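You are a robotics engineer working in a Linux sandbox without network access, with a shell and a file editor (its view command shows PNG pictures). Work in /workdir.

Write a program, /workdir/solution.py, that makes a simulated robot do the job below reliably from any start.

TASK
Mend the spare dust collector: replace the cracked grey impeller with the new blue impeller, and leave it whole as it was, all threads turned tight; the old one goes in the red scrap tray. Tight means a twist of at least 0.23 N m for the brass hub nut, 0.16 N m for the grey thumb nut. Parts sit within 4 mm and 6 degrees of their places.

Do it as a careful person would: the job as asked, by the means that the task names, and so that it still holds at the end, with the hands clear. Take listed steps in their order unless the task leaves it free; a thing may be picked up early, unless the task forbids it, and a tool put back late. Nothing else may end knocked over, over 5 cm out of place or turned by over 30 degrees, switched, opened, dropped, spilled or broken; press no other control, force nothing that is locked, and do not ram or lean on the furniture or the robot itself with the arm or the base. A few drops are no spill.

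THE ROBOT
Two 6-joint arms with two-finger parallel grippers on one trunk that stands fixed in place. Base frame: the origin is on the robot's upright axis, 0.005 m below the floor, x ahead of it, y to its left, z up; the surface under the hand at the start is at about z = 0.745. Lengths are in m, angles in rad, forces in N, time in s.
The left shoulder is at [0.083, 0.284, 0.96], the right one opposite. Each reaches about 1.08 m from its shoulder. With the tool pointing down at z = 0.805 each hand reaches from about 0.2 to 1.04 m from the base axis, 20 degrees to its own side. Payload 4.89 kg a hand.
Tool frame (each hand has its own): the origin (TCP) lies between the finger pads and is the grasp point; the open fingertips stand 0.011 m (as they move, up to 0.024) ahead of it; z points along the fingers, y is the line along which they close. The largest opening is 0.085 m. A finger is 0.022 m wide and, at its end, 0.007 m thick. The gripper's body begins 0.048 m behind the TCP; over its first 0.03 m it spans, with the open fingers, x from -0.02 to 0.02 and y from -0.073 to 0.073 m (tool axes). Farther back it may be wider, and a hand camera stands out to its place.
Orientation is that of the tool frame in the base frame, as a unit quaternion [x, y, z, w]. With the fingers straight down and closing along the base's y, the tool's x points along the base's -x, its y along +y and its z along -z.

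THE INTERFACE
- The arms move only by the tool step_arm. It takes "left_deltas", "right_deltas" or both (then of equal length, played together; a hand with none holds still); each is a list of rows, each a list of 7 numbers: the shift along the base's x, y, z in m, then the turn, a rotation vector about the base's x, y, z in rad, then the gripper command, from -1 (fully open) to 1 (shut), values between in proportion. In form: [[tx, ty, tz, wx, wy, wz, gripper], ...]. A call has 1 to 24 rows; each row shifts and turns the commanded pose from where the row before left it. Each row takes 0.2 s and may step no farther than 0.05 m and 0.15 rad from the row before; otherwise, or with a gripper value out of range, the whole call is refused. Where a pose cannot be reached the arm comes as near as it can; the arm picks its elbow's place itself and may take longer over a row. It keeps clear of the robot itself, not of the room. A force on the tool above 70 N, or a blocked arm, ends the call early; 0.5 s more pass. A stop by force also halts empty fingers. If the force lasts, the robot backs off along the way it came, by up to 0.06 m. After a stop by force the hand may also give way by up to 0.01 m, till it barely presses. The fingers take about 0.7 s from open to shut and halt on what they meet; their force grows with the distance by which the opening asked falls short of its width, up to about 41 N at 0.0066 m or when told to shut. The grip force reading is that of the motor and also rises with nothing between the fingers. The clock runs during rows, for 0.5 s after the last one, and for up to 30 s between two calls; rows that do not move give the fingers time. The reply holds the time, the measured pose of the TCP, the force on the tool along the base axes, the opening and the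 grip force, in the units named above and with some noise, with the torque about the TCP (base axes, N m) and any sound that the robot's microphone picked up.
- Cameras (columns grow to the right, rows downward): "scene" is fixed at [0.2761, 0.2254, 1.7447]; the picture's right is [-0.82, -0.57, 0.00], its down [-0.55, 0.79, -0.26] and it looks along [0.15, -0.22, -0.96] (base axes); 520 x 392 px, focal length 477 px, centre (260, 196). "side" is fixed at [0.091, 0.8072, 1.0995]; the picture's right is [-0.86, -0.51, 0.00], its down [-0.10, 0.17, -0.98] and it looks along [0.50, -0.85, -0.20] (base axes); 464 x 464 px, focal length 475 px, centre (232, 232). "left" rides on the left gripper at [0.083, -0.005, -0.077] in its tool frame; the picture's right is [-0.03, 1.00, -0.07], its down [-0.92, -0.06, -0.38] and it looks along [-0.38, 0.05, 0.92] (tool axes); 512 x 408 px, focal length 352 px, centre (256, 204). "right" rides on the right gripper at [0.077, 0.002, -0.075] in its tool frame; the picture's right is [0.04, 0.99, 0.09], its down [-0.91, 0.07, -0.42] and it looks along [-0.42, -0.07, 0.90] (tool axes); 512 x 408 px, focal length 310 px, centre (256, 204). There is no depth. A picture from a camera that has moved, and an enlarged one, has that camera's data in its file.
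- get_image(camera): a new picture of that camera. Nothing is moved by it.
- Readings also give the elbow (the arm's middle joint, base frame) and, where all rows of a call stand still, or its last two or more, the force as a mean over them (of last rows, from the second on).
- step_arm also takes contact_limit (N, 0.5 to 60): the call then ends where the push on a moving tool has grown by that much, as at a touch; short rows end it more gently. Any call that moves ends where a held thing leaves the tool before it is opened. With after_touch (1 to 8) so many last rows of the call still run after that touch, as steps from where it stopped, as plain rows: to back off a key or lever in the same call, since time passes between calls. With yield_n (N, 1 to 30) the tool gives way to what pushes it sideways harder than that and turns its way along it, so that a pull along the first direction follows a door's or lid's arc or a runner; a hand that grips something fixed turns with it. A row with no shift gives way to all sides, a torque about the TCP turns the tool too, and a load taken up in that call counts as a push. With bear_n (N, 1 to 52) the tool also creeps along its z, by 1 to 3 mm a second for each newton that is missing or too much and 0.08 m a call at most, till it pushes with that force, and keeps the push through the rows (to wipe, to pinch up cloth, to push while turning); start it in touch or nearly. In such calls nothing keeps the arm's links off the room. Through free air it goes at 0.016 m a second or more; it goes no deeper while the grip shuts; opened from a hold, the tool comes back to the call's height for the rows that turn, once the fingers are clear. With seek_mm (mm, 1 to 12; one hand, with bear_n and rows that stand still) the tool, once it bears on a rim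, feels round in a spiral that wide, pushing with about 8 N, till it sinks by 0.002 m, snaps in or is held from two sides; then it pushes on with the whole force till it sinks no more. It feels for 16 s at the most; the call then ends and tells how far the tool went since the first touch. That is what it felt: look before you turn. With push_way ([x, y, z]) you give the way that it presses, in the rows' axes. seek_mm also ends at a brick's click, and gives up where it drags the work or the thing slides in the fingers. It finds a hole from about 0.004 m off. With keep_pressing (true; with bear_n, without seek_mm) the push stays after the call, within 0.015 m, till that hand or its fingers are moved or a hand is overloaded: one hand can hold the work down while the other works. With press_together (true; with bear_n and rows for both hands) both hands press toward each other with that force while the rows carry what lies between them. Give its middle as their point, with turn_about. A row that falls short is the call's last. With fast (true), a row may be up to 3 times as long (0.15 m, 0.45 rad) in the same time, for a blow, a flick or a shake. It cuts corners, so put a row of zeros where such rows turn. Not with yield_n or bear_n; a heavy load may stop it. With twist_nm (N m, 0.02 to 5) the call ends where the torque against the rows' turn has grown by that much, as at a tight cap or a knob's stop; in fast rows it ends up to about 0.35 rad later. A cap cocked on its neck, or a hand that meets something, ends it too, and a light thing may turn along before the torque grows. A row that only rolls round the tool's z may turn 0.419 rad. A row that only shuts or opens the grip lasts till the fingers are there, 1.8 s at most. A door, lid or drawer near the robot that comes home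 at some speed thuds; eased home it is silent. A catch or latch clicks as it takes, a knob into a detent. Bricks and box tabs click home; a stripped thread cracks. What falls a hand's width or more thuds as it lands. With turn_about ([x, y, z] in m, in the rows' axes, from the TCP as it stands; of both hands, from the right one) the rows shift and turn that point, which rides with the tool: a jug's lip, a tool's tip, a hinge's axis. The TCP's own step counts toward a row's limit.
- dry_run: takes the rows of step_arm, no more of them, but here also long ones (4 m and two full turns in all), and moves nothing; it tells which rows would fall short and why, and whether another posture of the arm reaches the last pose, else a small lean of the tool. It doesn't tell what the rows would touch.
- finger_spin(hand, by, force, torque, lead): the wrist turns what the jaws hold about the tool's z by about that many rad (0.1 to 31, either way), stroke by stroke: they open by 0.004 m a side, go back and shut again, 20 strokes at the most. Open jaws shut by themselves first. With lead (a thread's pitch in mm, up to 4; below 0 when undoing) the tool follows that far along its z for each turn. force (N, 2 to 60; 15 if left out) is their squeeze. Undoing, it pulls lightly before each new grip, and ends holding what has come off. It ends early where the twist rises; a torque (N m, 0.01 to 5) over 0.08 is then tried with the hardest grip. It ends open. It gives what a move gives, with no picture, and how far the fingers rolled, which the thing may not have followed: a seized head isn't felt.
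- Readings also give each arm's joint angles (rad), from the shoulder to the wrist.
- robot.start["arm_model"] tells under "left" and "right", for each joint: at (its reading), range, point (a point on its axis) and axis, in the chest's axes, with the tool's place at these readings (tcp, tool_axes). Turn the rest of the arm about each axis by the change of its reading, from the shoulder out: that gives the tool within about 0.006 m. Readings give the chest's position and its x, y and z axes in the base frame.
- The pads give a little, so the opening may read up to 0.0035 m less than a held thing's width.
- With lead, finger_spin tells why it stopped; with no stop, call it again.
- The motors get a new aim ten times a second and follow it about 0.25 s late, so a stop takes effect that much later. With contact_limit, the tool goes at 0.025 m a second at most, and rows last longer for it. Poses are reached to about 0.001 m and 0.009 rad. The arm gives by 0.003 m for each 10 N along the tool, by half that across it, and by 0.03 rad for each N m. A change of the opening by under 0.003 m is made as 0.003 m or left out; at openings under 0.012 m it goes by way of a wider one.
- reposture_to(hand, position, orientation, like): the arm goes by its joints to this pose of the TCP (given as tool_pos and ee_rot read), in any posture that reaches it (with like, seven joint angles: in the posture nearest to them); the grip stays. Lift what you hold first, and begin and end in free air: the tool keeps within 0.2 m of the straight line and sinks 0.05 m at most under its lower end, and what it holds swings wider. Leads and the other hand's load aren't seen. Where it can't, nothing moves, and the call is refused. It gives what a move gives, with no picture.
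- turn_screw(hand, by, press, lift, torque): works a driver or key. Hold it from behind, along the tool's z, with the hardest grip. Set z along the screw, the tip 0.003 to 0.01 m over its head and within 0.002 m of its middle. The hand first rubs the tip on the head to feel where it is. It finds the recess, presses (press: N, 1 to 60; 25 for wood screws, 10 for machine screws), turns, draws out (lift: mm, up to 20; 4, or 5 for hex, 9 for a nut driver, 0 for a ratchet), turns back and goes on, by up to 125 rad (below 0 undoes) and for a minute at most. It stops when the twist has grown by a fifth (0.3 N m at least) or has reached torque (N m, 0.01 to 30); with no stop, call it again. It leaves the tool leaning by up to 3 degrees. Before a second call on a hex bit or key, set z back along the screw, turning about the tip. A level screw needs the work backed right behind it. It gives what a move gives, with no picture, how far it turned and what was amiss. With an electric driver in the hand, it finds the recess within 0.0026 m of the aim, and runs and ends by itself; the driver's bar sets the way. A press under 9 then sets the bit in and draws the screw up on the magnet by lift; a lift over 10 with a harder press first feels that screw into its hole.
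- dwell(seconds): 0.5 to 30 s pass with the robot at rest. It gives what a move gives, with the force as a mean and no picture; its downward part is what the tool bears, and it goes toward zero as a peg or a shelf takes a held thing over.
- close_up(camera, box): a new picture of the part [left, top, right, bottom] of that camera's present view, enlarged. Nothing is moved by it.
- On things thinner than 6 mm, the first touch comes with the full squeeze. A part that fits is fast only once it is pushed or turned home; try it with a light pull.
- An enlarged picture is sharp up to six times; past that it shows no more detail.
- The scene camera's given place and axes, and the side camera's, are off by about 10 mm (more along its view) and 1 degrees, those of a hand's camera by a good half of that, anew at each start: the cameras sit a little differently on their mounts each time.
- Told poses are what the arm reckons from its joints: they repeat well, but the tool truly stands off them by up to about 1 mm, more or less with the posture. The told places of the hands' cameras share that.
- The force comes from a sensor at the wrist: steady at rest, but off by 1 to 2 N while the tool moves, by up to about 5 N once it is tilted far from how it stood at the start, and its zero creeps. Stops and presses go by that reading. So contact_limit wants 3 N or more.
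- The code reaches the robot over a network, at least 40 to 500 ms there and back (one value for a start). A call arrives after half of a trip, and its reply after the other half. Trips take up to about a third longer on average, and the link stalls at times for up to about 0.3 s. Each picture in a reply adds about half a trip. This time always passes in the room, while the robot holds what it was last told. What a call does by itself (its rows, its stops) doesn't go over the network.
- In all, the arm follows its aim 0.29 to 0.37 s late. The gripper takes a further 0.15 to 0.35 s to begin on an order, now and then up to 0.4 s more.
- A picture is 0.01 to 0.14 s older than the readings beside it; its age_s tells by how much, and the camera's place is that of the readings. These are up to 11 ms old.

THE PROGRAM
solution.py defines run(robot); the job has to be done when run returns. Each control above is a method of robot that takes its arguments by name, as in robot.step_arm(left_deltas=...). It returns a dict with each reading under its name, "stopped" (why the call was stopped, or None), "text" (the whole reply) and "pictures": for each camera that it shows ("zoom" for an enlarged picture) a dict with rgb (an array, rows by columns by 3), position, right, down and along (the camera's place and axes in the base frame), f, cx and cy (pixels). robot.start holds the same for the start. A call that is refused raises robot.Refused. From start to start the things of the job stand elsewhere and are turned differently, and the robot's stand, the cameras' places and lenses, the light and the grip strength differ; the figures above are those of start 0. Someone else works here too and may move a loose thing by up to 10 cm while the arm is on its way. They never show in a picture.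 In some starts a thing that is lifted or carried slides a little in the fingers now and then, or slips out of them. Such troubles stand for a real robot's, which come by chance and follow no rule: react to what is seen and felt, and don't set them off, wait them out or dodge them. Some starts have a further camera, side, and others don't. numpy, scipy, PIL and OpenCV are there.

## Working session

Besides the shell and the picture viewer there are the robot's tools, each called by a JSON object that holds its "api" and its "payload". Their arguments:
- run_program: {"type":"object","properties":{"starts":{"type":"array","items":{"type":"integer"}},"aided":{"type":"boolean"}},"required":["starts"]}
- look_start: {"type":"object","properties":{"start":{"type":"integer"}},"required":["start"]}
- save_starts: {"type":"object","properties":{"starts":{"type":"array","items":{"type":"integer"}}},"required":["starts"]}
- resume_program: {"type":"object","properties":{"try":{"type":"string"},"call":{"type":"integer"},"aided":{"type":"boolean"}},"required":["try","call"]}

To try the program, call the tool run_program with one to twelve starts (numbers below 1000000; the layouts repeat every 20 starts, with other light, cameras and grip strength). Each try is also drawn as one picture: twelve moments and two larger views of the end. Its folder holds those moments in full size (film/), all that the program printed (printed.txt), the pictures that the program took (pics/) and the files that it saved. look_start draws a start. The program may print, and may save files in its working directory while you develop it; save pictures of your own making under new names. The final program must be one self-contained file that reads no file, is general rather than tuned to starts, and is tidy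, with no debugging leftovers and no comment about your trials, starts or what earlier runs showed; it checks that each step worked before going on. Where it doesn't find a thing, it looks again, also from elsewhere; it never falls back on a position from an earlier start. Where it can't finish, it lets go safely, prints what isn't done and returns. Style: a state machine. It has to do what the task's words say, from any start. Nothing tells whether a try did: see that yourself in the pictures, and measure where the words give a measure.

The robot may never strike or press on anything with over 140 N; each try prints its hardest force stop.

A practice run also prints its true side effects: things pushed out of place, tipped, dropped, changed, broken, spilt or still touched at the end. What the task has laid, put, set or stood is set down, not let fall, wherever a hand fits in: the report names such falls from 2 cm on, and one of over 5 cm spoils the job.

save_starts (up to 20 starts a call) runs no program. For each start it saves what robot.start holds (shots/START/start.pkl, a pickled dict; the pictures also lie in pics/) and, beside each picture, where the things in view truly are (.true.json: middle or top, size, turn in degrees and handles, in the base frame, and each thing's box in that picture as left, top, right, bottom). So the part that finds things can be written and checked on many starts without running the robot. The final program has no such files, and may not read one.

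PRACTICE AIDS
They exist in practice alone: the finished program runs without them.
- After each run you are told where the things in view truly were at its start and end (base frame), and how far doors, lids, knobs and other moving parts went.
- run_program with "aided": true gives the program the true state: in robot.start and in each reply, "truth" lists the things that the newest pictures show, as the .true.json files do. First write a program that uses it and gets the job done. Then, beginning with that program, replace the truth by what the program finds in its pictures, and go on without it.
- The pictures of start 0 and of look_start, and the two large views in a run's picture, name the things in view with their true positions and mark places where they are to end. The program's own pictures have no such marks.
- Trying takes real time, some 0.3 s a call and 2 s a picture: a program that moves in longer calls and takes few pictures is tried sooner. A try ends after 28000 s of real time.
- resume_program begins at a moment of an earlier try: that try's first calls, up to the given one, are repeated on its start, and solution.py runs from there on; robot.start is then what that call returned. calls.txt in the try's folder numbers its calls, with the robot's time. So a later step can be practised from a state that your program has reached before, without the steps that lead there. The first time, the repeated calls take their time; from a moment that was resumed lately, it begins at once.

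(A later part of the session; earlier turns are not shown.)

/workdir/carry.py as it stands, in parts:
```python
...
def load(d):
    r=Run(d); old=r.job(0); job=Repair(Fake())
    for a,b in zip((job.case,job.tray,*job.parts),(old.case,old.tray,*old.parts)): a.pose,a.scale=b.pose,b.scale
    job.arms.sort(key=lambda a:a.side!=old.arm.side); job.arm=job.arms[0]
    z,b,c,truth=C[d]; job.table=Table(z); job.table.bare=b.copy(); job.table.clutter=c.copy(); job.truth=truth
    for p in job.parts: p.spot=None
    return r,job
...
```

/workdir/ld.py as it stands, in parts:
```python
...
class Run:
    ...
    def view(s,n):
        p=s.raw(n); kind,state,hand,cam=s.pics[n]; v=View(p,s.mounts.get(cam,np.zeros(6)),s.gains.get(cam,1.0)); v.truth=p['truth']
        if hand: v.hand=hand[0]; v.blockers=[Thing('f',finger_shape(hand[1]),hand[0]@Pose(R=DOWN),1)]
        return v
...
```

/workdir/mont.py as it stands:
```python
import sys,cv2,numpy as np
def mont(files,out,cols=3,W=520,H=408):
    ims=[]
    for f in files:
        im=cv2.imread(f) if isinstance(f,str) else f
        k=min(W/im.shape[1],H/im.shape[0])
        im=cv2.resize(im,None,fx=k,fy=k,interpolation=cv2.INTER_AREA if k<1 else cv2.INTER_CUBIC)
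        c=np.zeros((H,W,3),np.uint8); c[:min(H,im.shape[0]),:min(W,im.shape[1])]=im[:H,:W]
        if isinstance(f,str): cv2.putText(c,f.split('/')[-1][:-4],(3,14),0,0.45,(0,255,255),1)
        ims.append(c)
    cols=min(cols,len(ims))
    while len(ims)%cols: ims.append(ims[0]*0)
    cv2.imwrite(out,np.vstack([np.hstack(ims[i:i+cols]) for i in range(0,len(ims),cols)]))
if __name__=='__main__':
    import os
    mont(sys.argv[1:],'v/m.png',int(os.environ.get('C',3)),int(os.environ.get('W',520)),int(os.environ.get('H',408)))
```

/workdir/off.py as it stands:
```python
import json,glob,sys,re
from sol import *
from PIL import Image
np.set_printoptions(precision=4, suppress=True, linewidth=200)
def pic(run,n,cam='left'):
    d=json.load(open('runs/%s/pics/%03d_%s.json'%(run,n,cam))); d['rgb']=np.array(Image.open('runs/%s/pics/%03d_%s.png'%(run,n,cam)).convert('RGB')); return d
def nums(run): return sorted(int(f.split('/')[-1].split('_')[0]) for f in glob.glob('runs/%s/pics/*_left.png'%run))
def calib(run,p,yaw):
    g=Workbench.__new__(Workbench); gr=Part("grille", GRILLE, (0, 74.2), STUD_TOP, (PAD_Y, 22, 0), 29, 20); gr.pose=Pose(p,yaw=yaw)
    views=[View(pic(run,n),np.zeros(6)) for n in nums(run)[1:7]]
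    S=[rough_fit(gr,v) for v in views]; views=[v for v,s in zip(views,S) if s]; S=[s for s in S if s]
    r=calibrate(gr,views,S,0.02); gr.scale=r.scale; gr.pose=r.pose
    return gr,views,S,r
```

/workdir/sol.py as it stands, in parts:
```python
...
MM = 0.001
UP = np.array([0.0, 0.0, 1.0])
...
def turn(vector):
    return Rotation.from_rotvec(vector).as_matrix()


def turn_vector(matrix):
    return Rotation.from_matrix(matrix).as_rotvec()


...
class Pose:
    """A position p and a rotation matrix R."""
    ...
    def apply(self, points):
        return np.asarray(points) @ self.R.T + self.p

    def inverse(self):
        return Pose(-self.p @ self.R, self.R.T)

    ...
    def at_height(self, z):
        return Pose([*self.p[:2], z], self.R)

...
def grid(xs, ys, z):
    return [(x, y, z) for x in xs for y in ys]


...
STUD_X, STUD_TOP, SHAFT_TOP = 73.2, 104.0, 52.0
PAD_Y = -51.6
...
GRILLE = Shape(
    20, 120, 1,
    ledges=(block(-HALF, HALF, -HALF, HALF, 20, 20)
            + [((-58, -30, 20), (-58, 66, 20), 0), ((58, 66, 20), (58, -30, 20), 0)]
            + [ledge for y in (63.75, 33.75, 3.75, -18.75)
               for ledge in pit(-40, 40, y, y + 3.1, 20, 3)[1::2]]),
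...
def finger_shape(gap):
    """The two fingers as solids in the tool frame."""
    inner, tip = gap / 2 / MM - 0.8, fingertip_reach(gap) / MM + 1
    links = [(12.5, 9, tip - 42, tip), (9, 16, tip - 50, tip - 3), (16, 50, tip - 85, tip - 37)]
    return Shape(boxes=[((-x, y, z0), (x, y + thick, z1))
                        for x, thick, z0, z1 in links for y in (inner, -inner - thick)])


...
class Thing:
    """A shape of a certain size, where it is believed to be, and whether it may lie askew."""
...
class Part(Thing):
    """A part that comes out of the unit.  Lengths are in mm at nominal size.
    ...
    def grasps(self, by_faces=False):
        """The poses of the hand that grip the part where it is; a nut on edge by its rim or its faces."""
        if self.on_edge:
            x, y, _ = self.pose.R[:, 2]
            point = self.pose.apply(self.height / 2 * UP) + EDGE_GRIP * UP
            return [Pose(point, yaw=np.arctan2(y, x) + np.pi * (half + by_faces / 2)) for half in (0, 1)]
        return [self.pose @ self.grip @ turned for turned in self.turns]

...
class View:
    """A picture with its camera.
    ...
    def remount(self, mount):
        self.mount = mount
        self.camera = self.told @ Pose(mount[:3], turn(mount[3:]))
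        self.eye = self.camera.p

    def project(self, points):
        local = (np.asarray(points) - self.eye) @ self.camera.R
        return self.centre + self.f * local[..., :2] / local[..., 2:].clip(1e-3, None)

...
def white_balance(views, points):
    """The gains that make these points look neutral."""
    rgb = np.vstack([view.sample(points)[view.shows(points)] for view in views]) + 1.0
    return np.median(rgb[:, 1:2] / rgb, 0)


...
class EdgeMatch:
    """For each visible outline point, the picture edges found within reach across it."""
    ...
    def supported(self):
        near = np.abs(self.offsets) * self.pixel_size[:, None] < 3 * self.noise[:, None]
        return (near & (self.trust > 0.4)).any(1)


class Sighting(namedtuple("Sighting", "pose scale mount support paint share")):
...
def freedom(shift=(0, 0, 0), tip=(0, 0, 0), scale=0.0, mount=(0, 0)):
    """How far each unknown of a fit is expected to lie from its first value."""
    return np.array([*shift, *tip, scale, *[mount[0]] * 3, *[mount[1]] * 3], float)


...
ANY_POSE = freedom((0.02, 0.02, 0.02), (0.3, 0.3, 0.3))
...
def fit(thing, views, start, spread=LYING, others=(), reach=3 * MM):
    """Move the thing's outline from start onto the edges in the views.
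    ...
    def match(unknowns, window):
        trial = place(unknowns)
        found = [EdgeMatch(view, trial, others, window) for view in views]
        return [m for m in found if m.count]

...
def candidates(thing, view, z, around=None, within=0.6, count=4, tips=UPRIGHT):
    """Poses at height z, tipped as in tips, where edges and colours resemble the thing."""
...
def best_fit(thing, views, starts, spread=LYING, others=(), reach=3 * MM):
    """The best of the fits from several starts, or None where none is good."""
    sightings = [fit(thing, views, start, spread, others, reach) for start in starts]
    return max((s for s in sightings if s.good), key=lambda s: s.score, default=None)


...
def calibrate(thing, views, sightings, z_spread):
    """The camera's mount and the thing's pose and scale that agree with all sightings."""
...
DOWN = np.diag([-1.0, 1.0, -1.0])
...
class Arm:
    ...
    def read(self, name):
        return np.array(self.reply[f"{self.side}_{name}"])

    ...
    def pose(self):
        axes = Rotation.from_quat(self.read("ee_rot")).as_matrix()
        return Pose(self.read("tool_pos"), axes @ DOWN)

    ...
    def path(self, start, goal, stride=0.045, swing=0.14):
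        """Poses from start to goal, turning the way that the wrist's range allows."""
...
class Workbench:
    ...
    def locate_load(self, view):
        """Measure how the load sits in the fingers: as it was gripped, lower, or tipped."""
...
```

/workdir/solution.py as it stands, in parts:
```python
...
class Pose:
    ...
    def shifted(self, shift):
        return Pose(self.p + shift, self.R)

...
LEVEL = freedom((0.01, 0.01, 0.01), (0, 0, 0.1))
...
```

```bash
cd /workdir && cat >> off.py <<'EOF'
def calib2(run,p,yaw):
    gr,views,S,r=calib(run,p,yaw); gr.pose=gr.pose.at_height(p[2]); r=calibrate(gr,views,S,0.3*MM); gr.pose,gr.scale=r.pose,r.scale
    for v in views: v.remount(r.mount)
    gains=white_balance(views,gr.pose.apply(np.array(grid((-72, 72), (-70, -40, 40, 70), GRILLE.height))*gr.mm))
    return gr,r.mount,gains
def draw(view,thing,pose,col=(255,255,0),im=None):
    im=view.rgb.copy() if im is None else im
    t=Thing('',thing.shape,pose,thing.scale); m=EdgeMatch(view,t,(),MM)
    if m.count:
        for q,s in zip(m.pixels,m.supported()): cv2.circle(im,tuple(int(round(x)) for x in q),1,(0,255,0) if s else (255,0,0),-1)
    return im
EOF
cat > t40.py <<'EOF'
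from off import *
from mont import mont
run='027_start237'
gr,mount,gains=calib2(run,[0.476,0.141,0.8096],np.radians(-62)); print(gr.scale,mount)
v=View(pic(run,529),mount,gains)
s=best_fit(gr,[v],candidates(gr,v,0.7315)); print('table',s.pose.p,np.degrees(s.pose.yaw),s.score); gr.pose=s.pose
h=min(gr.grasps(),key=lambda h:(h.inverse()@v.told).p[0])@Pose(0.05*UP); C=h.inverse()@v.told; print('cam in hand',C.p)
class W(Workbench):
    def __init__(s): pass
w=W(); w.load=gr; w.in_hand=(h@Pose(-0.05*UP)).inverse()@gr.pose; nominal=w.in_hand
class A: pass
w.arm=A(); ims=[]
for n in (541,572,595,609,620,629,641,652,665,677,690,709,718):
    v=View(pic(run,n),mount,gains); hand=v.told@C.inverse(); w.arm.pose=hand
    v.blockers=[Thing("fingers", finger_shape(0.0297), hand @ Pose(R=DOWN), 1.0)]
    try: w.locate_load(v)
    except Setback as e: print(e)
    d=w.in_hand@nominal.inverse(); sc=fit(gr,[v],gr.pose,freedom((1e-6,0,0))).score
    st=[hand@Pose([0,0,dz],R=turn([0,a,0]))@nominal for a in np.arange(-.3,.31,.04) for dz in (-.004,0,.004)]
    b=max((fit(gr,[v],x,ANY_POSE) for x in st),key=lambda s:s.score); e=hand.inverse()@b.pose@nominal.inverse()
    print(n,'hand',hand.p,'tilt %.1f'%np.degrees(hand.tilt),'| prog',(d.p*1e3).round(1),np.degrees(turn_vector(d.R)).round(1),'%.2f'%sc,'| best',(e.p*1e3).round(1),np.degrees(turn_vector(e.R)).round(1),'%.2f'%b.score,'world',b.pose.p,'%.1f %.1f'%(np.degrees(b.pose.yaw),np.degrees(b.pose.tilt)))
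    if n in (541,572,595): ims+=[draw(v,gr,gr.pose)[...,::-1],draw(v,gr,b.pose)[...,::-1]]
mont(ims[::2]+ims[1::2],'v/m.png',3,426,340)
EOF
python3 t40.py
```

```text
1.0523021250852043 [ 0.0013  0.0005  0.0062 -0.0044  0.0038 -0.0188]
table [0.4001 0.3298 0.7315] -62.28320851564358 0.7740667976424361
cam in hand [-0.0808  0.0008  0.0777]
541 hand [0.4699 0.2054 0.9566] tilt 0.0 | prog [ 0.5 -3.3  1. ] [ 0.5  5.8 -0.2] 0.70 | best [-2.7  4.4  4.8] [-8.3  7.6  0.1] 0.85 world [0.455  0.2558 0.9084] 6.3 10.8
572 hand [0.4266 0.1154 0.8645] tilt 9.5 | prog [-0.9 -4.3 -7.4] [ 2.7  7.4 -0.4] 0.96 | best [-1.6  3.2  1.4] [-3.1  7.6 -0. ] 0.98 world [0.4786 0.1447 0.8222] -62.5 2.8
595 hand [0.4305 0.1172 0.8785] tilt 7.8 | prog [-0.4 -3.6 -9.2] [2.8 7.4 0.1] 0.89 | best [-0.6 -0.7 -5.1] [1.3 8.  0.1] 0.89 world [0.4787 0.143  0.8282] -61.9 1.2
609 hand [0.4369 0.1222 0.8816] tilt 9.6 | prog [ 0.5 -0.1 -7.9] [-0.4  7.8  0.6] 0.93 | best [-0.3  6.3  1.6] [-4.3  7.9  0.7] 0.97 world [0.4832 0.1465 0.8279] -62.6 9.4
620 hand [0.4333 0.1226 0.8815] tilt 9.4 | prog [ 0.7  0.3 -7.9] [-0.4  7.8  0.7] 0.93 | best [-1.4 -1.9 -2.4] [ 5.3  8.  -0.1] 0.81 world [0.4793 0.1477 0.8329] -62.5 0.0
629 hand [0.4329 0.1215 0.8809] tilt 9.8 | prog [ 0.8  0.3 -7.9] [-0.4  7.8  0.6] 0.86 | best [ 0.4 -0.4 -7.9] [0.8 8.4 0.4] 0.97 world [0.4775 0.143  0.8227] -62.5 4.4
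641 hand [0.4323 0.1189 0.8799] tilt 9.4 | prog [ 0.9  0.4 -8. ] [-0.4  7.8  0.7] 0.85 | best [ 0.4 -0.5 -7.9] [0.9 8.5 0.3] 0.97 world [0.4768 0.1404 0.8218] -63.1 4.3
652 hand [0.4354 0.1215 0.8808] tilt 9.8 | prog [ 1.2  0.7 -8. ] [-0.4  7.8  0.9] 0.82 | best [ 0.5 -0.4 -7.8] [1.1 8.4 0.4] 0.96 world [0.4803 0.1431 0.8231] -62.4 3.9
665 hand [0.4348 0.1235 0.8806] tilt 10.0 | prog [ 0.8 -0.3 -7.8] [1.1 7.9 0.7] 0.95 | best [ 0.4 -0.5 -7.9] [1.3 8.6 0.4] 0.98 world [0.4798 0.1446 0.8228] -63.1 4.0
677 hand [0.4338 0.1246 0.8818] tilt 11.6 | prog [ 1.2  0.2 -7.8] [1.1 7.9 1. ] 0.83 | best [ 0.5 -0.7 -7.7] [2.1 8.8 0.4] 0.97 world [0.4769 0.1452 0.8228] -62.5 5.5
690 hand [0.4321 0.1213 0.881 ] tilt 11.4 | prog [ 1.3  0.2 -7.8] [1.1 7.9 1.1] 0.84 | best [ 0.5 -0.6 -7.7] [2.  8.8 0.4] 0.98 world [0.4752 0.1418 0.8219] -63.1 5.7
709 hand [0.4322 0.1184 0.8762] tilt 11.2 | prog [ 1.2  0.2 -7.8] [1.1 7.9 1. ] 0.86 | best [ 0.7 -0.4 -7.7] [1.8 7.9 0.7] 0.94 world [0.4761 0.1389 0.8175] -62.1 5.4
718 hand [0.437  0.1199 0.8819] tilt 12.4 | prog [ 1.  -0.5 -7.4] [2.1 8.1 0.8] 0.95 | best [ 0.7 -0.4 -7.6] [2.1 8.1 0.7] 0.96 world [0.4799 0.1394 0.8222] -62.4 6.6
```

View /workdir/v/m.png

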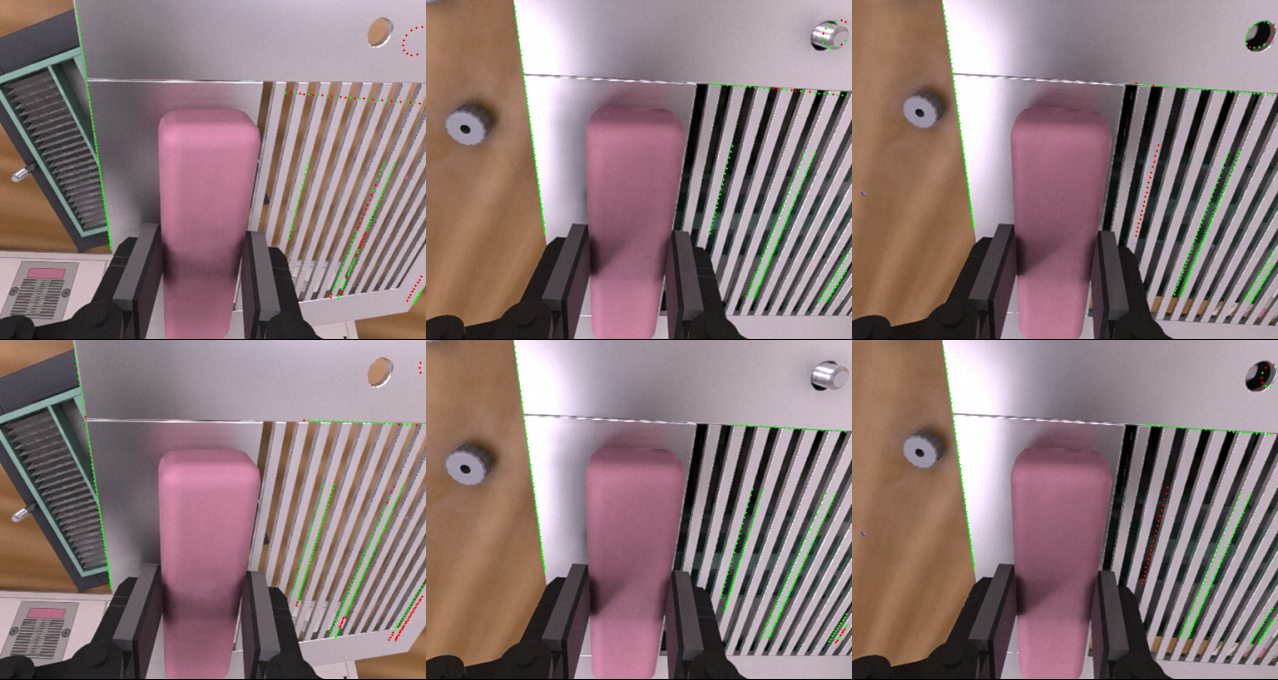

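```bash
cd /workdir && cmp solution.py v/solution_025.py; cat > t41.py <<'EOF'
from off import *
from mont import mont
run='027_start237'
gr,mount,gains=calib2(run,[0.476,0.141,0.8096],np.radians(-62))
v=View(pic(run,529),mount,gains)
s=best_fit(gr,[v],candidates(gr,v,0.7315)); gr.pose=s.pose
h=min(gr.grasps(),key=lambda h:(h.inverse()@v.told).p[0])@Pose(0.05*UP); C=h.inverse()@v.told
nominal=(h@Pose(-0.05*UP)).inverse()@gr.pose; ims=[draw(v,gr,s.pose)[...,::-1]]
for n in (541,572):
    v=View(pic(run,n),mount,gains); hand=v.told@C.inverse()
    v.blockers=[Thing("fingers", finger_shape(0.0297), hand @ Pose(R=DOWN), 1.0)]
    st=[hand@Pose([0,0,dz],R=turn([0,a,0]))@nominal for a in np.arange(-.24,.25,.04) for dz in np.arange(-.015,.004,.003)]
    R=sorted((fit(gr,[v],x,freedom((.005,.0005,.005),(.005,.1,.01))) for x in st),key=lambda s:-s.score); seen=[]
    for b in R:
        e=hand.inverse()@b.pose@nominal.inverse()
        if any(np.linalg.norm(e.p-q.p)<1.5*MM for q in seen): continue
        seen.append(e); print(n,(e.p*1e3).round(1),np.degrees(turn_vector(e.R)).round(1),'%.2f'%b.score)
        if len(seen)>3: break
    ims+=[draw(v,gr,R[0].pose)[...,::-1]]
    if n==541:
        held=hand@nominal
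        for dz in range(0,16,3):
            b=fit(gr,[v],held.shifted(-dz*MM*UP),LEVEL); e=hand.inverse()@b.pose@nominal.inverse(); print('  level',dz,(e.p*1e3).round(1),'%.2f'%b.score)
mont(ims,'v/m.png',3,426,340)
EOF
python3 t41.py
```

```text
541 [-3.8 -0.8  5.3] [-0.5  7.6 -0.4] 0.79
541 [ 0.1 -0.7  4.8] [-0.6  7.7 -0.4] 0.75
541 [ 0.5 -1.3  2.9] [-0.7  8.  -0.5] 0.74
541 [ 2.1 -0.9  4.5] [-0.4  7.6 -0.4] 0.71
  level 0 [1.5 0.3 0.1] 0.34
  level 3 [-1.5 -2.1 -0.8] 0.33
  level 6 [  1.9   2.8 -12.5] 0.30
  level 9 [ -0.1   2.6 -15.3] 0.39
  level 12 [ -3.5  -1.6 -11.9] 0.40
  level 15 [ -4.1  -0.7 -14.4] 0.40
572 [-1.6 -0.8 -3. ] [ 0.2  7.3 -0.2] 0.95
572 [-1.9  0.9  0.2] [-0.4  7.5 -0.1] 0.86
572 [-0.9 -1.7 -6.3] [-0.3  7.6 -0.2] 0.86
572 [ 1.1  0.8 -0.2] [-0.2  7.5 -0.2] 0.81
```

View /workdir/v/m.png

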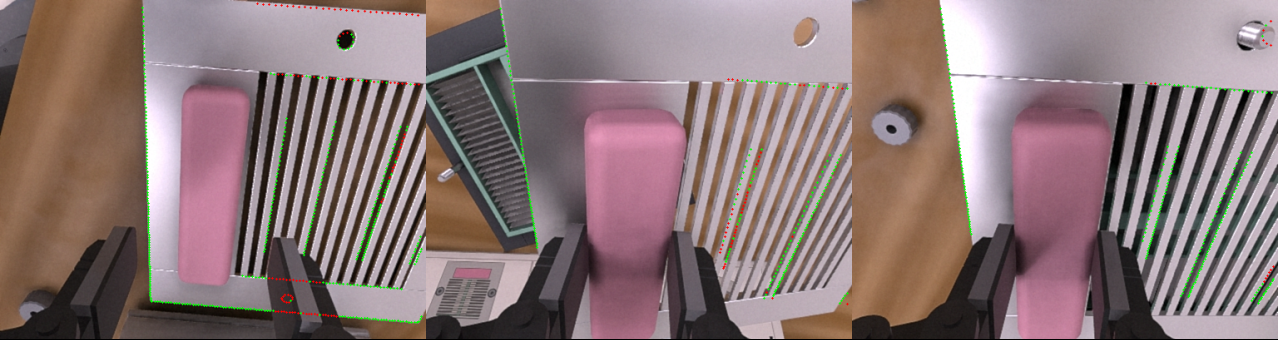

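```bash
cd /workdir && cat > t42.py <<'EOF'
from off import *
from mont import mont
import pickle,os
run='027_start237'
if not os.path.exists('c237.pkl'):
    gr,mount,gains=calib2(run,[0.476,0.141,0.8096],np.radians(-62))
    v=View(pic(run,529),mount,gains)
    s=best_fit(gr,[v],candidates(gr,v,0.7315)); gr.pose=s.pose
    h=min(gr.grasps(),key=lambda h:(h.inverse()@v.told).p[0])@Pose(0.05*UP); C=h.inverse()@v.told
    nominal=(h@Pose(-0.05*UP)).inverse()@gr.pose
    pickle.dump((gr.scale,mount,gains,(C.p,C.R),(nominal.p,nominal.R)),open('c237.pkl','wb'))
scale,mount,gains,C,nominal=pickle.load(open('c237.pkl','rb')); C=Pose(*C); nominal=Pose(*nominal)
gr=Part("grille", GRILLE, (0, 74.2), STUD_TOP, (PAD_Y, 22, 0), 29, 20); gr.scale=scale
if __name__=='__main__':
  ims=[]; rng=np.random.default_rng(0)
  for n,hole in ((541,(456.7,38.4)),(595,(490,44))):
    v=View(pic(run,n),mount,gains); hand=v.told@C.inverse()
    v.blockers=[Thing("fingers", finger_shape(0.0297), hand @ Pose(R=DOWN), 1.0)]
    H=min((nominal.apply(np.array([x,0,20])*gr.mm) for x in (-STUD_X,STUD_X)),key=lambda p:p[0])
    R=[]
    while len(R)<150:
        e=Pose([rng.uniform(-.008,.008),rng.uniform(-.002,.002),rng.uniform(-.02,.003)],turn([rng.uniform(-.1,.1),rng.uniform(-.05,.25),0]))
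        if np.linalg.norm(v.project((hand@e).apply(H))-hole)<8: R.append(fit(gr,[v],hand@e@nominal,ANY_POSE))
    R.sort(key=lambda s:-s.score)
    for b in R[:12:3]:
        e=hand.inverse()@b.pose@nominal.inverse(); print(n,(e.p*1e3).round(1),np.degrees(turn_vector(e.R)).round(1),'%.2f share %.2f'%(b.score,b.share))
    ims+=[draw(v,gr,R[0].pose)[...,::-1]]
  mont(ims,'v/m.png',2,512,408)
EOF
python3 t42.py
```

```text
541 [-1.1 -2.2 -7.2] [-6.4  7.7  0. ] 0.85 share 0.36
541 [  1.8   0.3 -20.7] [-5.3  9.7  1.4] 0.70 share 0.45
541 [-1.4  1.9 -2.7] [-9.5  2.5  1.8] 0.69 share 0.35
541 [-0.7 -1.  -7.1] [-8.1  4.7  1. ] 0.67 share 0.37
595 [ 0.3  0.1 -8.1] [-1.5  7.9  0.4] 0.97 share 0.30
595 [ 0.5  0.2 -8.1] [-1.7  7.3  0.6] 0.95 share 0.30
595 [ 0.5  0.2 -8.1] [-1.7  7.3  0.6] 0.95 share 0.30
595 [ 0.5  0.2 -8.1] [-1.7  7.3  0.6] 0.94 share 0.30
```

View /workdir/v/m.png

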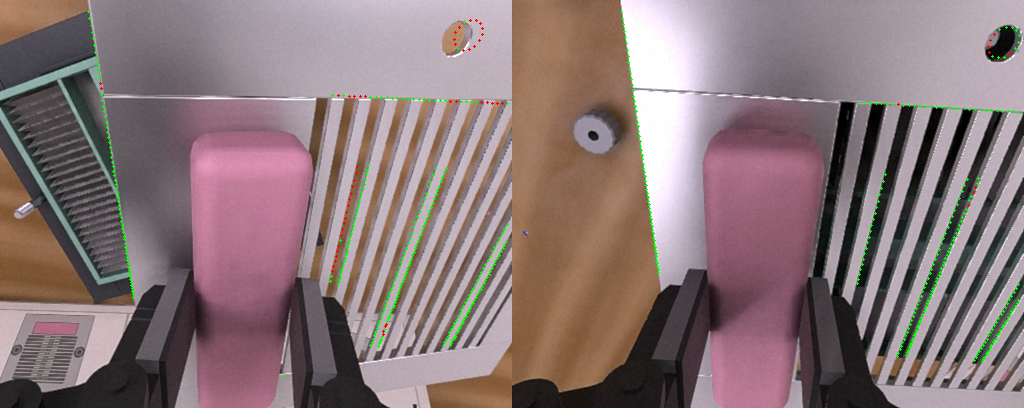

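```bash
cd /workdir; cat > shifts.py <<'EOF'
import re,glob,sys,collections
tot=collections.Counter(); 
for f in sorted(glob.glob('runs/%s/log.txt'%sys.argv[1])):
    T=open(f).read(); segs=re.split(r'(?m)^STATE ',T)
    for i,s in enumerate(segs):
        if not s.startswith('line_up'): continue
        name=re.match(r'line_up fit (.*?) t=',s)[1]; tot[name]+=1
        F=re.findall(r'fit %s #(\d+) dof(\d) .*?tilt ([\d.]+) sc \S+ sup ([\d.]+) paint ([\d.]+) share ([\d.]+) moved (\[.*?\])'%name,s)
        if not F: continue
        F=[x for x in F if x[0]==F[0][0]]
        sc=lambda x:float(x[3])*min(1,float(x[4])+.25)*min(1,float(x[5])/.25)
        nxt=segs[i+1] if i+1<len(segs) else ''
        n=len(re.findall(r'(?m)^  #',nxt)); sb=re.findall(r'Setback: (.{0,50})',s+nxt)
        if 'nut' in name: 
            if n>14 or sb: print(f[5:-8],name,'calls',n,sb)
            continue
        b=max(F,key=sc)
        if sc(F[0])<0.76 or n>24 or sb: print(f[5:-8],name,'first %.2f'%sc(F[0]),'best dof%s %.2f tilt %s'%(b[1],sc(b),b[2]),nxt[:7],'calls',n,sb)
print(tot)
EOF
python3 shifts.py '0[12][0-9]_*' | grep -v "^01[0-3]" | cut -c1-170
```

```text
014_start85 grille first 0.72 best dof6 0.88 tilt 0.8 insert  calls 35 []
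014_start88 blue impeller first 0.75 best dof6 0.81 tilt 0.8 insert  calls 6 []
014_start90 blue impeller first 0.59 best dof4 0.80 tilt 0.1 insert  calls 7 []
014_start93 grille first 0.63 best dof4 0.98 tilt 0.1 insert  calls 11 []
014_start94 blue impeller first 0.55 best dof6 0.79 tilt 1.1 insert  calls 8 []
014_start94 grille first 0.66 best dof4 0.95 tilt 0.2 insert  calls 13 []
014_start96 blue impeller first 0.75 best dof4 0.80 tilt 0.2 insert  calls 4 []
014_start97 fan guard first 0.81 best dof4 0.85 tilt 0.1 recover calls 1 ['the unit cannot be made out']
014_start97 fan guard first 0.51 best dof4 0.93 tilt 0.0 insert  calls 11 []
014_start99 second thumb nut calls 20 []
015_start102 blue impeller first 0.73 best dof6 0.85 tilt 0.7 insert  calls 6 []
015_start104 blue impeller first 0.66 best dof4 0.84 tilt 0.1 insert  calls 6 []
015_start104 grille first 0.88 best dof6 0.95 tilt 0.7 recover calls 1 ['the unit cannot be made out']
015_start105 blue impeller first 0.63 best dof6 0.82 tilt 0.1 recover calls 1 ['the unit cannot be made out']
015_start105 blue impeller first 0.82 best dof6 0.83 tilt 0.3 insert  calls 137 ['the blue impeller does not go onto its seat']
015_start105 blue impeller first 0.83 best dof3 0.83 tilt 0.0 insert  calls 139 ['the blue impeller does not go onto its seat']
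015_start105 blue impeller first 0.54 best dof6 0.83 tilt 2.2 insert  calls 3 ['the hand met something on its way down']
015_start105 blue impeller first 0.80 best dof6 0.83 tilt 0.2 insert  calls 3 ['the hand met something on its way down']
015_start105 blue impeller first 0.82 best dof6 0.83 tilt 0.2 insert  calls 3 ['the hand met something on its way down']
015_start105 blue impeller first 0.20 best dof6 0.81 tilt 0.1 insert  calls 3 ['the hand met something on its way down']
015_start106 fan guard first 0.65 best dof6 0.66 tilt 1.9 insert  calls 10 []
015_start108 fan guard first 0.70 best dof6 0.89 tilt 0.8 insert  calls 11 []
015_start108 filter first 0.91 best dof3 0.91 tilt 0.3 recover calls 1 ['the unit cannot be made out']
015_start109 grille first 0.42 best dof6 0.64 tilt 6.4 insert  calls 32 []
015_start111 blue impeller first 0.73 best dof4 0.82 tilt 0.3 insert  calls 6 []
015_start115 blue impeller first 0.72 best dof4 0.76 tilt 0.1 insert  calls 7 []
015_start115 filter first 0.60 best dof4 1.00 tilt 0.0 insert  calls 7 []
016_start110 blue impeller first 0.71 best dof4 0.88 tilt 0.5 insert  calls 8 []
016_start110 fan guard first 0.75 best dof4 0.97 tilt 0.4 insert  calls 7 []
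016_start113 grille first 0.75 best dof4 0.95 tilt 0.2 insert  calls 14 []
016_start119 fan guard first 0.67 best dof4 0.96 tilt 0.1 insert  calls 7 []
016_start119 grille first 0.71 best dof6 0.74 tilt 0.9 insert  calls 10 []
016_start121 fan guard first 0.61 best dof3 0.61 tilt 0.3 insert  calls 5 []
016_start121 grille first 0.75 best dof6 0.79 tilt 1.2 insert  calls 7 []
016_start121 first thumb nut calls 16 []
017_start126 blue impeller first 0.72 best dof6 0.85 tilt 0.5 insert  calls 6 []
017_start128 fan guard first 0.75 best dof6 0.84 tilt 1.1 insert  calls 14 []
017_start130 grille first 0.50 best dof4 0.78 tilt 0.4 insert  calls 15 []
017_start131 grille first 0.52 best dof4 0.99 tilt 0.3 insert  calls 9 []
017_start134 blue impeller first 0.71 best dof6 0.77 tilt 0.6 insert  calls 6 []
017_start135 fan guard first 0.69 best dof4 0.74 tilt 0.2 insert  calls 9 []
017_start136 blue impeller first 0.71 best dof6 0.73 tilt 0.4 insert  calls 5 []
017_start136 first thumb nut calls 23 []
019_start138 fan guard first 0.97 best dof3 0.97 tilt 0.0 insert  calls 38 []
019_start144 fan guard first 0.82 best dof4 0.98 tilt 0.2 insert  calls 32 []
019_start144 grille first 0.55 best dof4 0.97 tilt 0.0 insert  calls 12 []
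020_start160 blue impeller first 0.59 best dof6 0.82 tilt 0.5 insert  calls 6 []
022_start165 blue impeller first 0.74 best dof4 0.78 tilt 0.2 insert  calls 5 []
022_start170 blue impeller first 0.65 best dof4 0.88 tilt 0.4 insert  calls 5 []
022_start170 blue impeller first 0.60 best dof6 0.88 tilt 0.3 insert  calls 11 []
022_start170 blue impeller first 0.64 best dof4 0.88 tilt 0.1 insert  calls 4 []
022_start171 blue impeller first 0.75 best dof6 0.83 tilt 0.2 insert  calls 4 []
022_start172 blue impeller first 0.75 best dof6 0.76 tilt 0.2 insert  calls 8 []
022_start172 blue impeller first 0.75 best dof4 0.77 tilt 0.1 insert  calls 11 []
022_start172 blue impeller first 0.74 best dof4 0.76 tilt 0.0 insert  calls 7 []
023_start176 blue impeller first 0.73 best dof4 0.77 tilt 0.4 insert  calls 6 []
023_start176 fan guard first 0.56 best dof4 0.96 tilt 0.3 insert  calls 8 []
023_start176 filter first 0.66 best dof4 0.99 tilt 0.3 insert  calls 9 []
023_start176 grille first 0.75 best dof6 0.88 tilt 1.2 insert  calls 9 []
023_start179 grille first 0.74 best dof6 0.82 tilt 0.7 insert  calls 11 []
026_start199 blue impeller first 0.65 best dof4 0.78 tilt 0.1 insert  calls 5 []
026_start204 blue impeller first 0.75 best dof4 0.76 tilt 0.1 insert  calls 21 []
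026_start205 fan guard first 0.65 best dof4 0.94 tilt 0.3 insert  calls 7 []
026_start205 grille first 0.79 best dof6 0.92 tilt 2.3 insert  calls 50 []
026_start207 grille first 0.75 best dof6 0.80 tilt 2.2 insert  calls 9 []
026_start208 grille first 0.74 best dof4 0.91 tilt 0.1 insert  calls 11 []
026_start210 blue impeller first 0.74 best dof6 0.82 tilt 0.3 insert  calls 5 []
Counter({'blue impeller': 129, 'grille': 97, 'hub nut': 93, 'fan guard': 90, 'filter': 84, 'second thumb nut': 79, 'first thumb nut': 73})
```

```bash
cd /workdir && for r in 016_start121 015_start108; do echo == $r; awk '/^STATE insert fit fan guard/{p=1} p' runs/$r/log.txt | grep -E "^STATE (insert|tighten)|T (padded|pleated|fan|spare)|^TIGHT|T grey" | cut -c1-130; done; echo; awk '/^STATE insert fit grille/{p=1} /^STATE inspect fit second/{p=0} p' runs/016_start121/log.txt | grep -E "^  #" | cut -c1-175
```

```text
== 016_start121
STATE insert fit fan guard t=802 call=445 cpu=43
      T fan guard [0.436, 0.115, 0.82] -94.0 0 [0.814, 0.826]
      T pleated filter cassette [0.437, 0.115, 0.882] -94.0 0 [0.873, 0.891]
STATE insert fit filter t=834 call=467 cpu=44
      T pleated filter cassette [0.437, 0.116, 0.831] -94.0 0 [0.822, 0.84]
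      T padded grille [0.513, 0.025, 0.942] -140.0 0 [0.922, 0.963]
STATE insert fit grille t=864 call=489 cpu=45
      T padded grille [0.437, 0.116, 0.843] -94.0 0 [0.822, 0.864]
      T grey thumb nut [0.432, 0.041, 0.884] -68.0 0 [0.878, 0.89]
STATE insert fit second thumb nut t=903 call=518 cpu=45
STATE tighten fit second thumb nut t=1000 call=565 cpu=45
TIGHT second thumb nut False 10 7 8 9 12 9 11 13 14 14 16 16 21 22 21 22 24 25
STATE tighten fit second thumb nut t=1029 call=593 cpu=45
TIGHT second thumb nut True 32 30 28 30 28
      T grey thumb nut [0.431, 0.04, 0.849] 8.0 0 [0.843, 0.856]
      T grey thumb nut [0.444, 0.191, 0.884] -86.0 0 [0.877, 0.89]
STATE insert fit first thumb nut t=1066 call=625 cpu=46
      T grey thumb nut [0.444, 0.192, 0.859] -85.0 0 [0.853, 0.866]
STATE tighten fit first thumb nut t=1152 call=672 cpu=46
TIGHT first thumb nut True 11 10 14 16 20 23 24 28 27 28 28
      T fan guard [0.437, 0.116, 0.82] -94.0 0 [0.814, 0.826]
      T grey thumb nut [0.442, 0.191, 0.851] 47.0 0 [0.844, 0.857]
      T grey thumb nut [0.431, 0.041, 0.849] 8.0 0 [0.843, 0.856]
== 015_start108
STATE insert fit fan guard t=1072 call=462 cpu=42
      T pleated filter cassette [0.473, 0.152, 0.876] -88.0 0 [0.867, 0.886]
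      T pleated filter cassette [0.47, -0.04, 0.748] -87.0 0 [0.739, 0.757]
      T pleated filter cassette [0.472, 0.152, 0.876] -87.0 0 [0.867, 0.885]
STATE insert fit filter t=1179 call=518 cpu=44
      T pleated filter cassette [0.473, 0.152, 0.825] -88.0 0 [0.816, 0.834]
      T padded grille [0.592, 0.158, 1.074] -88.0 0 [1.054, 1.095]
STATE insert fit grille t=1229 call=546 cpu=45
      T spare dust collector case [0.473, 0.153, 0.793] -88.0 0 [0.739, 0.848]
      T padded grille [0.473, 0.153, 0.838] -88.0 0 [0.816, 0.859]
      T grey thumb nut [0.474, 0.077, 0.873] -89.0 0 [0.867, 0.88]
STATE insert fit second thumb nut t=1275 call=570 cpu=45
STATE tighten fit second thumb nut t=1426 call=627 cpu=45
TIGHT second thumb nut False 8 9 5 9 7 8 8 12 12 9 12 12 12 15 18 15 17 24
STATE tighten fit second thumb nut t=1467 call=655 cpu=45
TIGHT second thumb nut True 23 28 24 26 28
      T fan guard [0.473, 0.152, 0.814] -87.0 0 [0.808, 0.821]
      T pleated filter cassette [0.472, 0.152, 0.826] -88.0 0 [0.816, 0.835]
      T padded grille [0.474, 0.153, 0.837] -88.0 0 [0.816, 0.859]
      T grey thumb nut [0.476, 0.076, 0.844] 119.0 0 [0.838, 0.85]
      T grey thumb nut [0.471, 0.23, 0.874] -107.0 0 [0.868, 0.881]
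STATE insert fit first thumb nut t=1516 call=686 cpu=46
STATE tighten fit first thumb nut t=1639 call=734 cpu=46
TIGHT first thumb nut True 10 13 12 15 20 22 24 25 27 37 28
      T spare dust collector case [0.473, 0.154, 0.793] -88.0 0 [0.739, 0.848]
      T fan guard [0.473, 0.154, 0.814] -88.0 0 [0.808, 0.821]
      T pleated filter cassette [0.473, 0.154, 0.826] -88.0 0 [0.816, 0.835]
      T padded grille [0.474, 0.154, 0.837] -88.0 0 [0.816, 0.859]
      T grey thumb nut [0.47, 0.231, 0.845] -143.0 0 [0.839, 0.852]
      T grey thumb nut [0.475, 0.077, 0.844] 119.0 0 [0.838, 0.85]

  #490 866 step l n6 d[-95.8, 55.0, -41.6] w0.79  [0.3831, 0.1217, 0.9269] y85.4 t0.5 F [0.5, -0.2, -3.0] T [0.03, 0.2, 0.0] g 0.0288 61.6 
  #491 867 step l n1 d[0.0, 0.0, -10.5] w0.00  [0.3833, 0.1218, 0.9174] y85.2 t0.5 F [0.3, 0.4, -2.9] T [-0.08, 0.15, 0.01] g 0.0288 61.9 
  #492 869 step l n4 d[0.0, 0.0, -13.9] w0.00 {'contact_limit': 5} [0.3831, 0.122, 0.9032] y85.2 t0.5 F [0.1, 0.7, -2.5] T [-0.1, 0.14, -0.02] g 0.0288 61.7 
  #493 870 step l n1 d[0.0, 0.0, 0.0] w0.00  [0.3831, 0.122, 0.9033] y85.2 t0.5 F [-0.3, 0.4, -2.6] T [-0.06, 0.08, -0.02] g 0.0288 61.7 
  #494 870 step l n1 d[0.7, -0.9, 0.1] w0.00  [0.3839, 0.1209, 0.9032] y85.7 t0.6 F [-0.3, 0.5, -3.0] T [-0.09, 0.1, 0.0] g 0.0288 62.0 
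  #495 874 step l n19 d[0.0, 0.0, -43.6] w0.00 {'contact_limit': 3.0} [0.3833, 0.1206, 0.8693] y85.7 t0.6 F [-0.7, 0.5, -1.1] T [-0.03, 0.1, -0.01] g 0.0288 61.8 stopped in ro
  #496 876 step l n1 d[0.0, 0.0, 0.0] w0.00  [0.3834, 0.1206, 0.8693] y85.7 t0.6 F [-0.2, 0.0, 0.7] T [-0.03, -0.04, 0.0] g 0.0504 0.0 
  #497 877 step l n4 d[-0.2, -0.8, 120.0] w0.01  [0.3839, 0.1197, 0.9896] y86.2 t0.2 F [0.0, 0.2, 0.2] T [-0.04, -0.02, -0.01] g 0.0504 0.0 
  #498 pic left
```

```bash
cd /workdir && awk '/^STATE insert fit first/{p=1} p' runs/016_start121/log.txt | grep -E "twist_nm|w-0.06|^STATE|contact" | cut -c1-200 | head -40
```

```text
STATE insert fit first thumb nut t=1066 call=625 cpu=46
  #626 1068 step l n5 d[-0.3, 0.2, -19.8] w0.00 {'contact_limit': 5} [0.4421, 0.1911, 0.8855] y-4.4 t0.3 F [0.0, 0.3, 1.1] T [-0.07, 0.01, 0.01] g 0.0227 62.1 
  #630 1072 step l n8 d[0.0, 0.0, -17.0] w0.00 {'contact_limit': 3.0} [0.4435, 0.1919, 0.8806] y-3.9 t0.2 F [0.2, 0.1, 1.0] T [-0.04, 0.03, 0.01] g 0.0227 61.7 stopped in row 5 (left hand): the force 
  #633 1077 step l n6 d[0.0, 0.0, -12.2] w0.00 {'contact_limit': 3.0} [0.4439, 0.1919, 0.8805] y-3.9 t0.2 F [-0.3, 0.0, 1.2] T [-0.05, -0.06, 0.0] g 0.0227 61.6 stopped in row 3 (left hand): the force
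  #638 1082 step l n7 d[0.0, 0.0, -16.1] w0.00 {'contact_limit': 3.0} [0.4431, 0.1918, 0.8806] y-4.2 t0.3 F [-0.1, 0.7, 1.0] T [-0.1, -0.01, 0.0] g 0.0227 61.5 stopped in row 5 (left hand): the force 
  #641 1087 step l n5 d[0.0, 0.0, -10.6] w0.00 {'contact_limit': 3.0} [0.4421, 0.1912, 0.8792] y-4.2 t0.1 F [-0.1, -0.1, 0.3] T [-0.07, -0.01, 0.01] g 0.0227 61.2 stopped in row 3 (left hand): the for
STATE screw_down fit first thumb nut t=1087 call=641 cpu=46
  #643 1090 step l n8 d[0.0, 0.0, -0.5] w-3.06 {'twist_nm': 0.15} [0.442, 0.1912, 0.8757] y-179.2 t0.2 F [0.0, -0.3, -2.5] T [0.08, -0.04, 0.0] g 0.0227 62.0 
  #648 1102 step l n15 d[0.0, 0.0, -0.9] w-5.80 {'twist_nm': 0.15} [0.4423, 0.1912, 0.8758] y-179.4 t0.2 F [-2.7, 0.4, 8.7] T [-0.04, -0.05, 0.01] g 0.0227 62.0 
  #654 1114 step l n15 d[0.0, 0.0, -0.9] w-5.80 {'twist_nm': 0.15} [0.4421, 0.191, 0.8746] y-179.7 t0.0 F [-2.1, 0.3, 9.2] T [-0.02, 0.04, 0.01] g 0.0232 61.9 
  #660 1126 step l n15 d[0.0, 0.0, -0.9] w-5.80 {'twist_nm': 0.15} [0.4418, 0.1912, 0.8734] y-179.5 t0.2 F [-1.7, 1.1, 9.3] T [-0.05, 0.04, 0.0] g 0.0232 61.8 
  #666 1139 step l n15 d[0.0, 0.0, -0.9] w-5.80 {'twist_nm': 0.15} [0.442, 0.1914, 0.872] y-179.5 t0.2 F [-1.7, 0.3, 6.7] T [-0.04, -0.03, -0.01] g 0.0227 61.5 
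  #672 1152 step l n24 d[0.0, 0.0, -0.5] w-2.96 {'twist_nm': 0.1} [0.4416, 0.1909, 0.8718] y21.2 t0.3 F [-0.3, 0.2, 1.5] T [-0.04, -0.05, -0.12] g 0.0227 61.9 stopped in row 20 (left hand): the torque
STATE tighten fit first thumb nut t=1152 call=672 cpu=46
  #677 1159 step l n1 d[0.0, 0.0, -0.1] w-0.06  [0.4417, 0.1911, 0.871] y104.0 t0.1 F [-3.8, 1.3, 13.9] T [-0.02, -0.2, 0.11] g 0.0227 61.5 
  #678 1160 step l n1 d[0.0, 0.0, -0.1] w-0.06  [0.4417, 0.1911, 0.871] y100.9 t0.3 F [-4.3, 1.7, 17.0] T [-0.02, -0.01, 0.1] g 0.0227 61.8 
  #679 1160 step l n1 d[0.0, 0.0, -0.1] w-0.06  [0.4418, 0.1911, 0.8709] y97.2 t0.2 F [-4.4, 1.1, 18.1] T [0.06, 0.07, 0.14] g 0.0227 61.9 
  #680 1161 step l n1 d[0.0, 0.0, -0.1] w-0.06  [0.4417, 0.1911, 0.8709] y93.8 t0.3 F [-3.8, 1.1, 16.7] T [0.02, 0.04, 0.16] g 0.0227 62.0 
  #681 1162 step l n1 d[0.0, 0.0, -0.1] w-0.06  [0.4418, 0.1911, 0.8709] y90.2 t0.3 F [-4.4, 1.5, 17.4] T [-0.03, 0.03, 0.2] g 0.0227 61.3 
  #682 1163 step l n1 d[0.0, 0.0, -0.1] w-0.06  [0.4418, 0.1911, 0.8709] y86.9 t0.3 F [-3.6, 1.0, 16.6] T [0.03, 0.09, 0.23] g 0.0227 62.0 
  #683 1164 step l n1 d[0.0, 0.0, -0.1] w-0.06  [0.4418, 0.1911, 0.8709] y84.0 t0.4 F [-2.4, 0.5, 15.3] T [0.04, 0.14, 0.24] g 0.0227 61.6 
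  #684 1165 step l n1 d[0.0, 0.0, -0.1] w-0.06  [0.4418, 0.1912, 0.8708] y80.3 t0.1 F [-3.5, 1.6, 17.4] T [0.03, 0.17, 0.29] g 0.0232 62.0 
  #685 1166 step l n1 d[0.0, 0.0, -0.1] w-0.06  [0.4418, 0.1912, 0.8707] y77.0 t0.2 F [-3.8, 1.5, 16.9] T [0.01, 0.08, 0.27] g 0.0232 61.6 
  #686 1167 step l n1 d[0.0, 0.0, -0.1] w-0.06  [0.4418, 0.1911, 0.8706] y73.5 t0.0 F [-4.6, 1.9, 17.9] T [-0.02, 0.02, 0.28] g 0.0232 61.8 
  #687 1168 step l n1 d[0.0, 0.0, -0.1] w-0.06  [0.4418, 0.1908, 0.8702] y70.0 t0.0 F [-4.9, 2.2, 18.0] T [-0.02, -0.03, 0.29] g 0.0232 61.5 
STATE inspect fit first thumb nut t=1172 call=689 cpu=46
STATE inspect scrap cracked impeller t=1176 call=694 cpu=46
STATE retreat  t=1183 call=699 cpu=46
```

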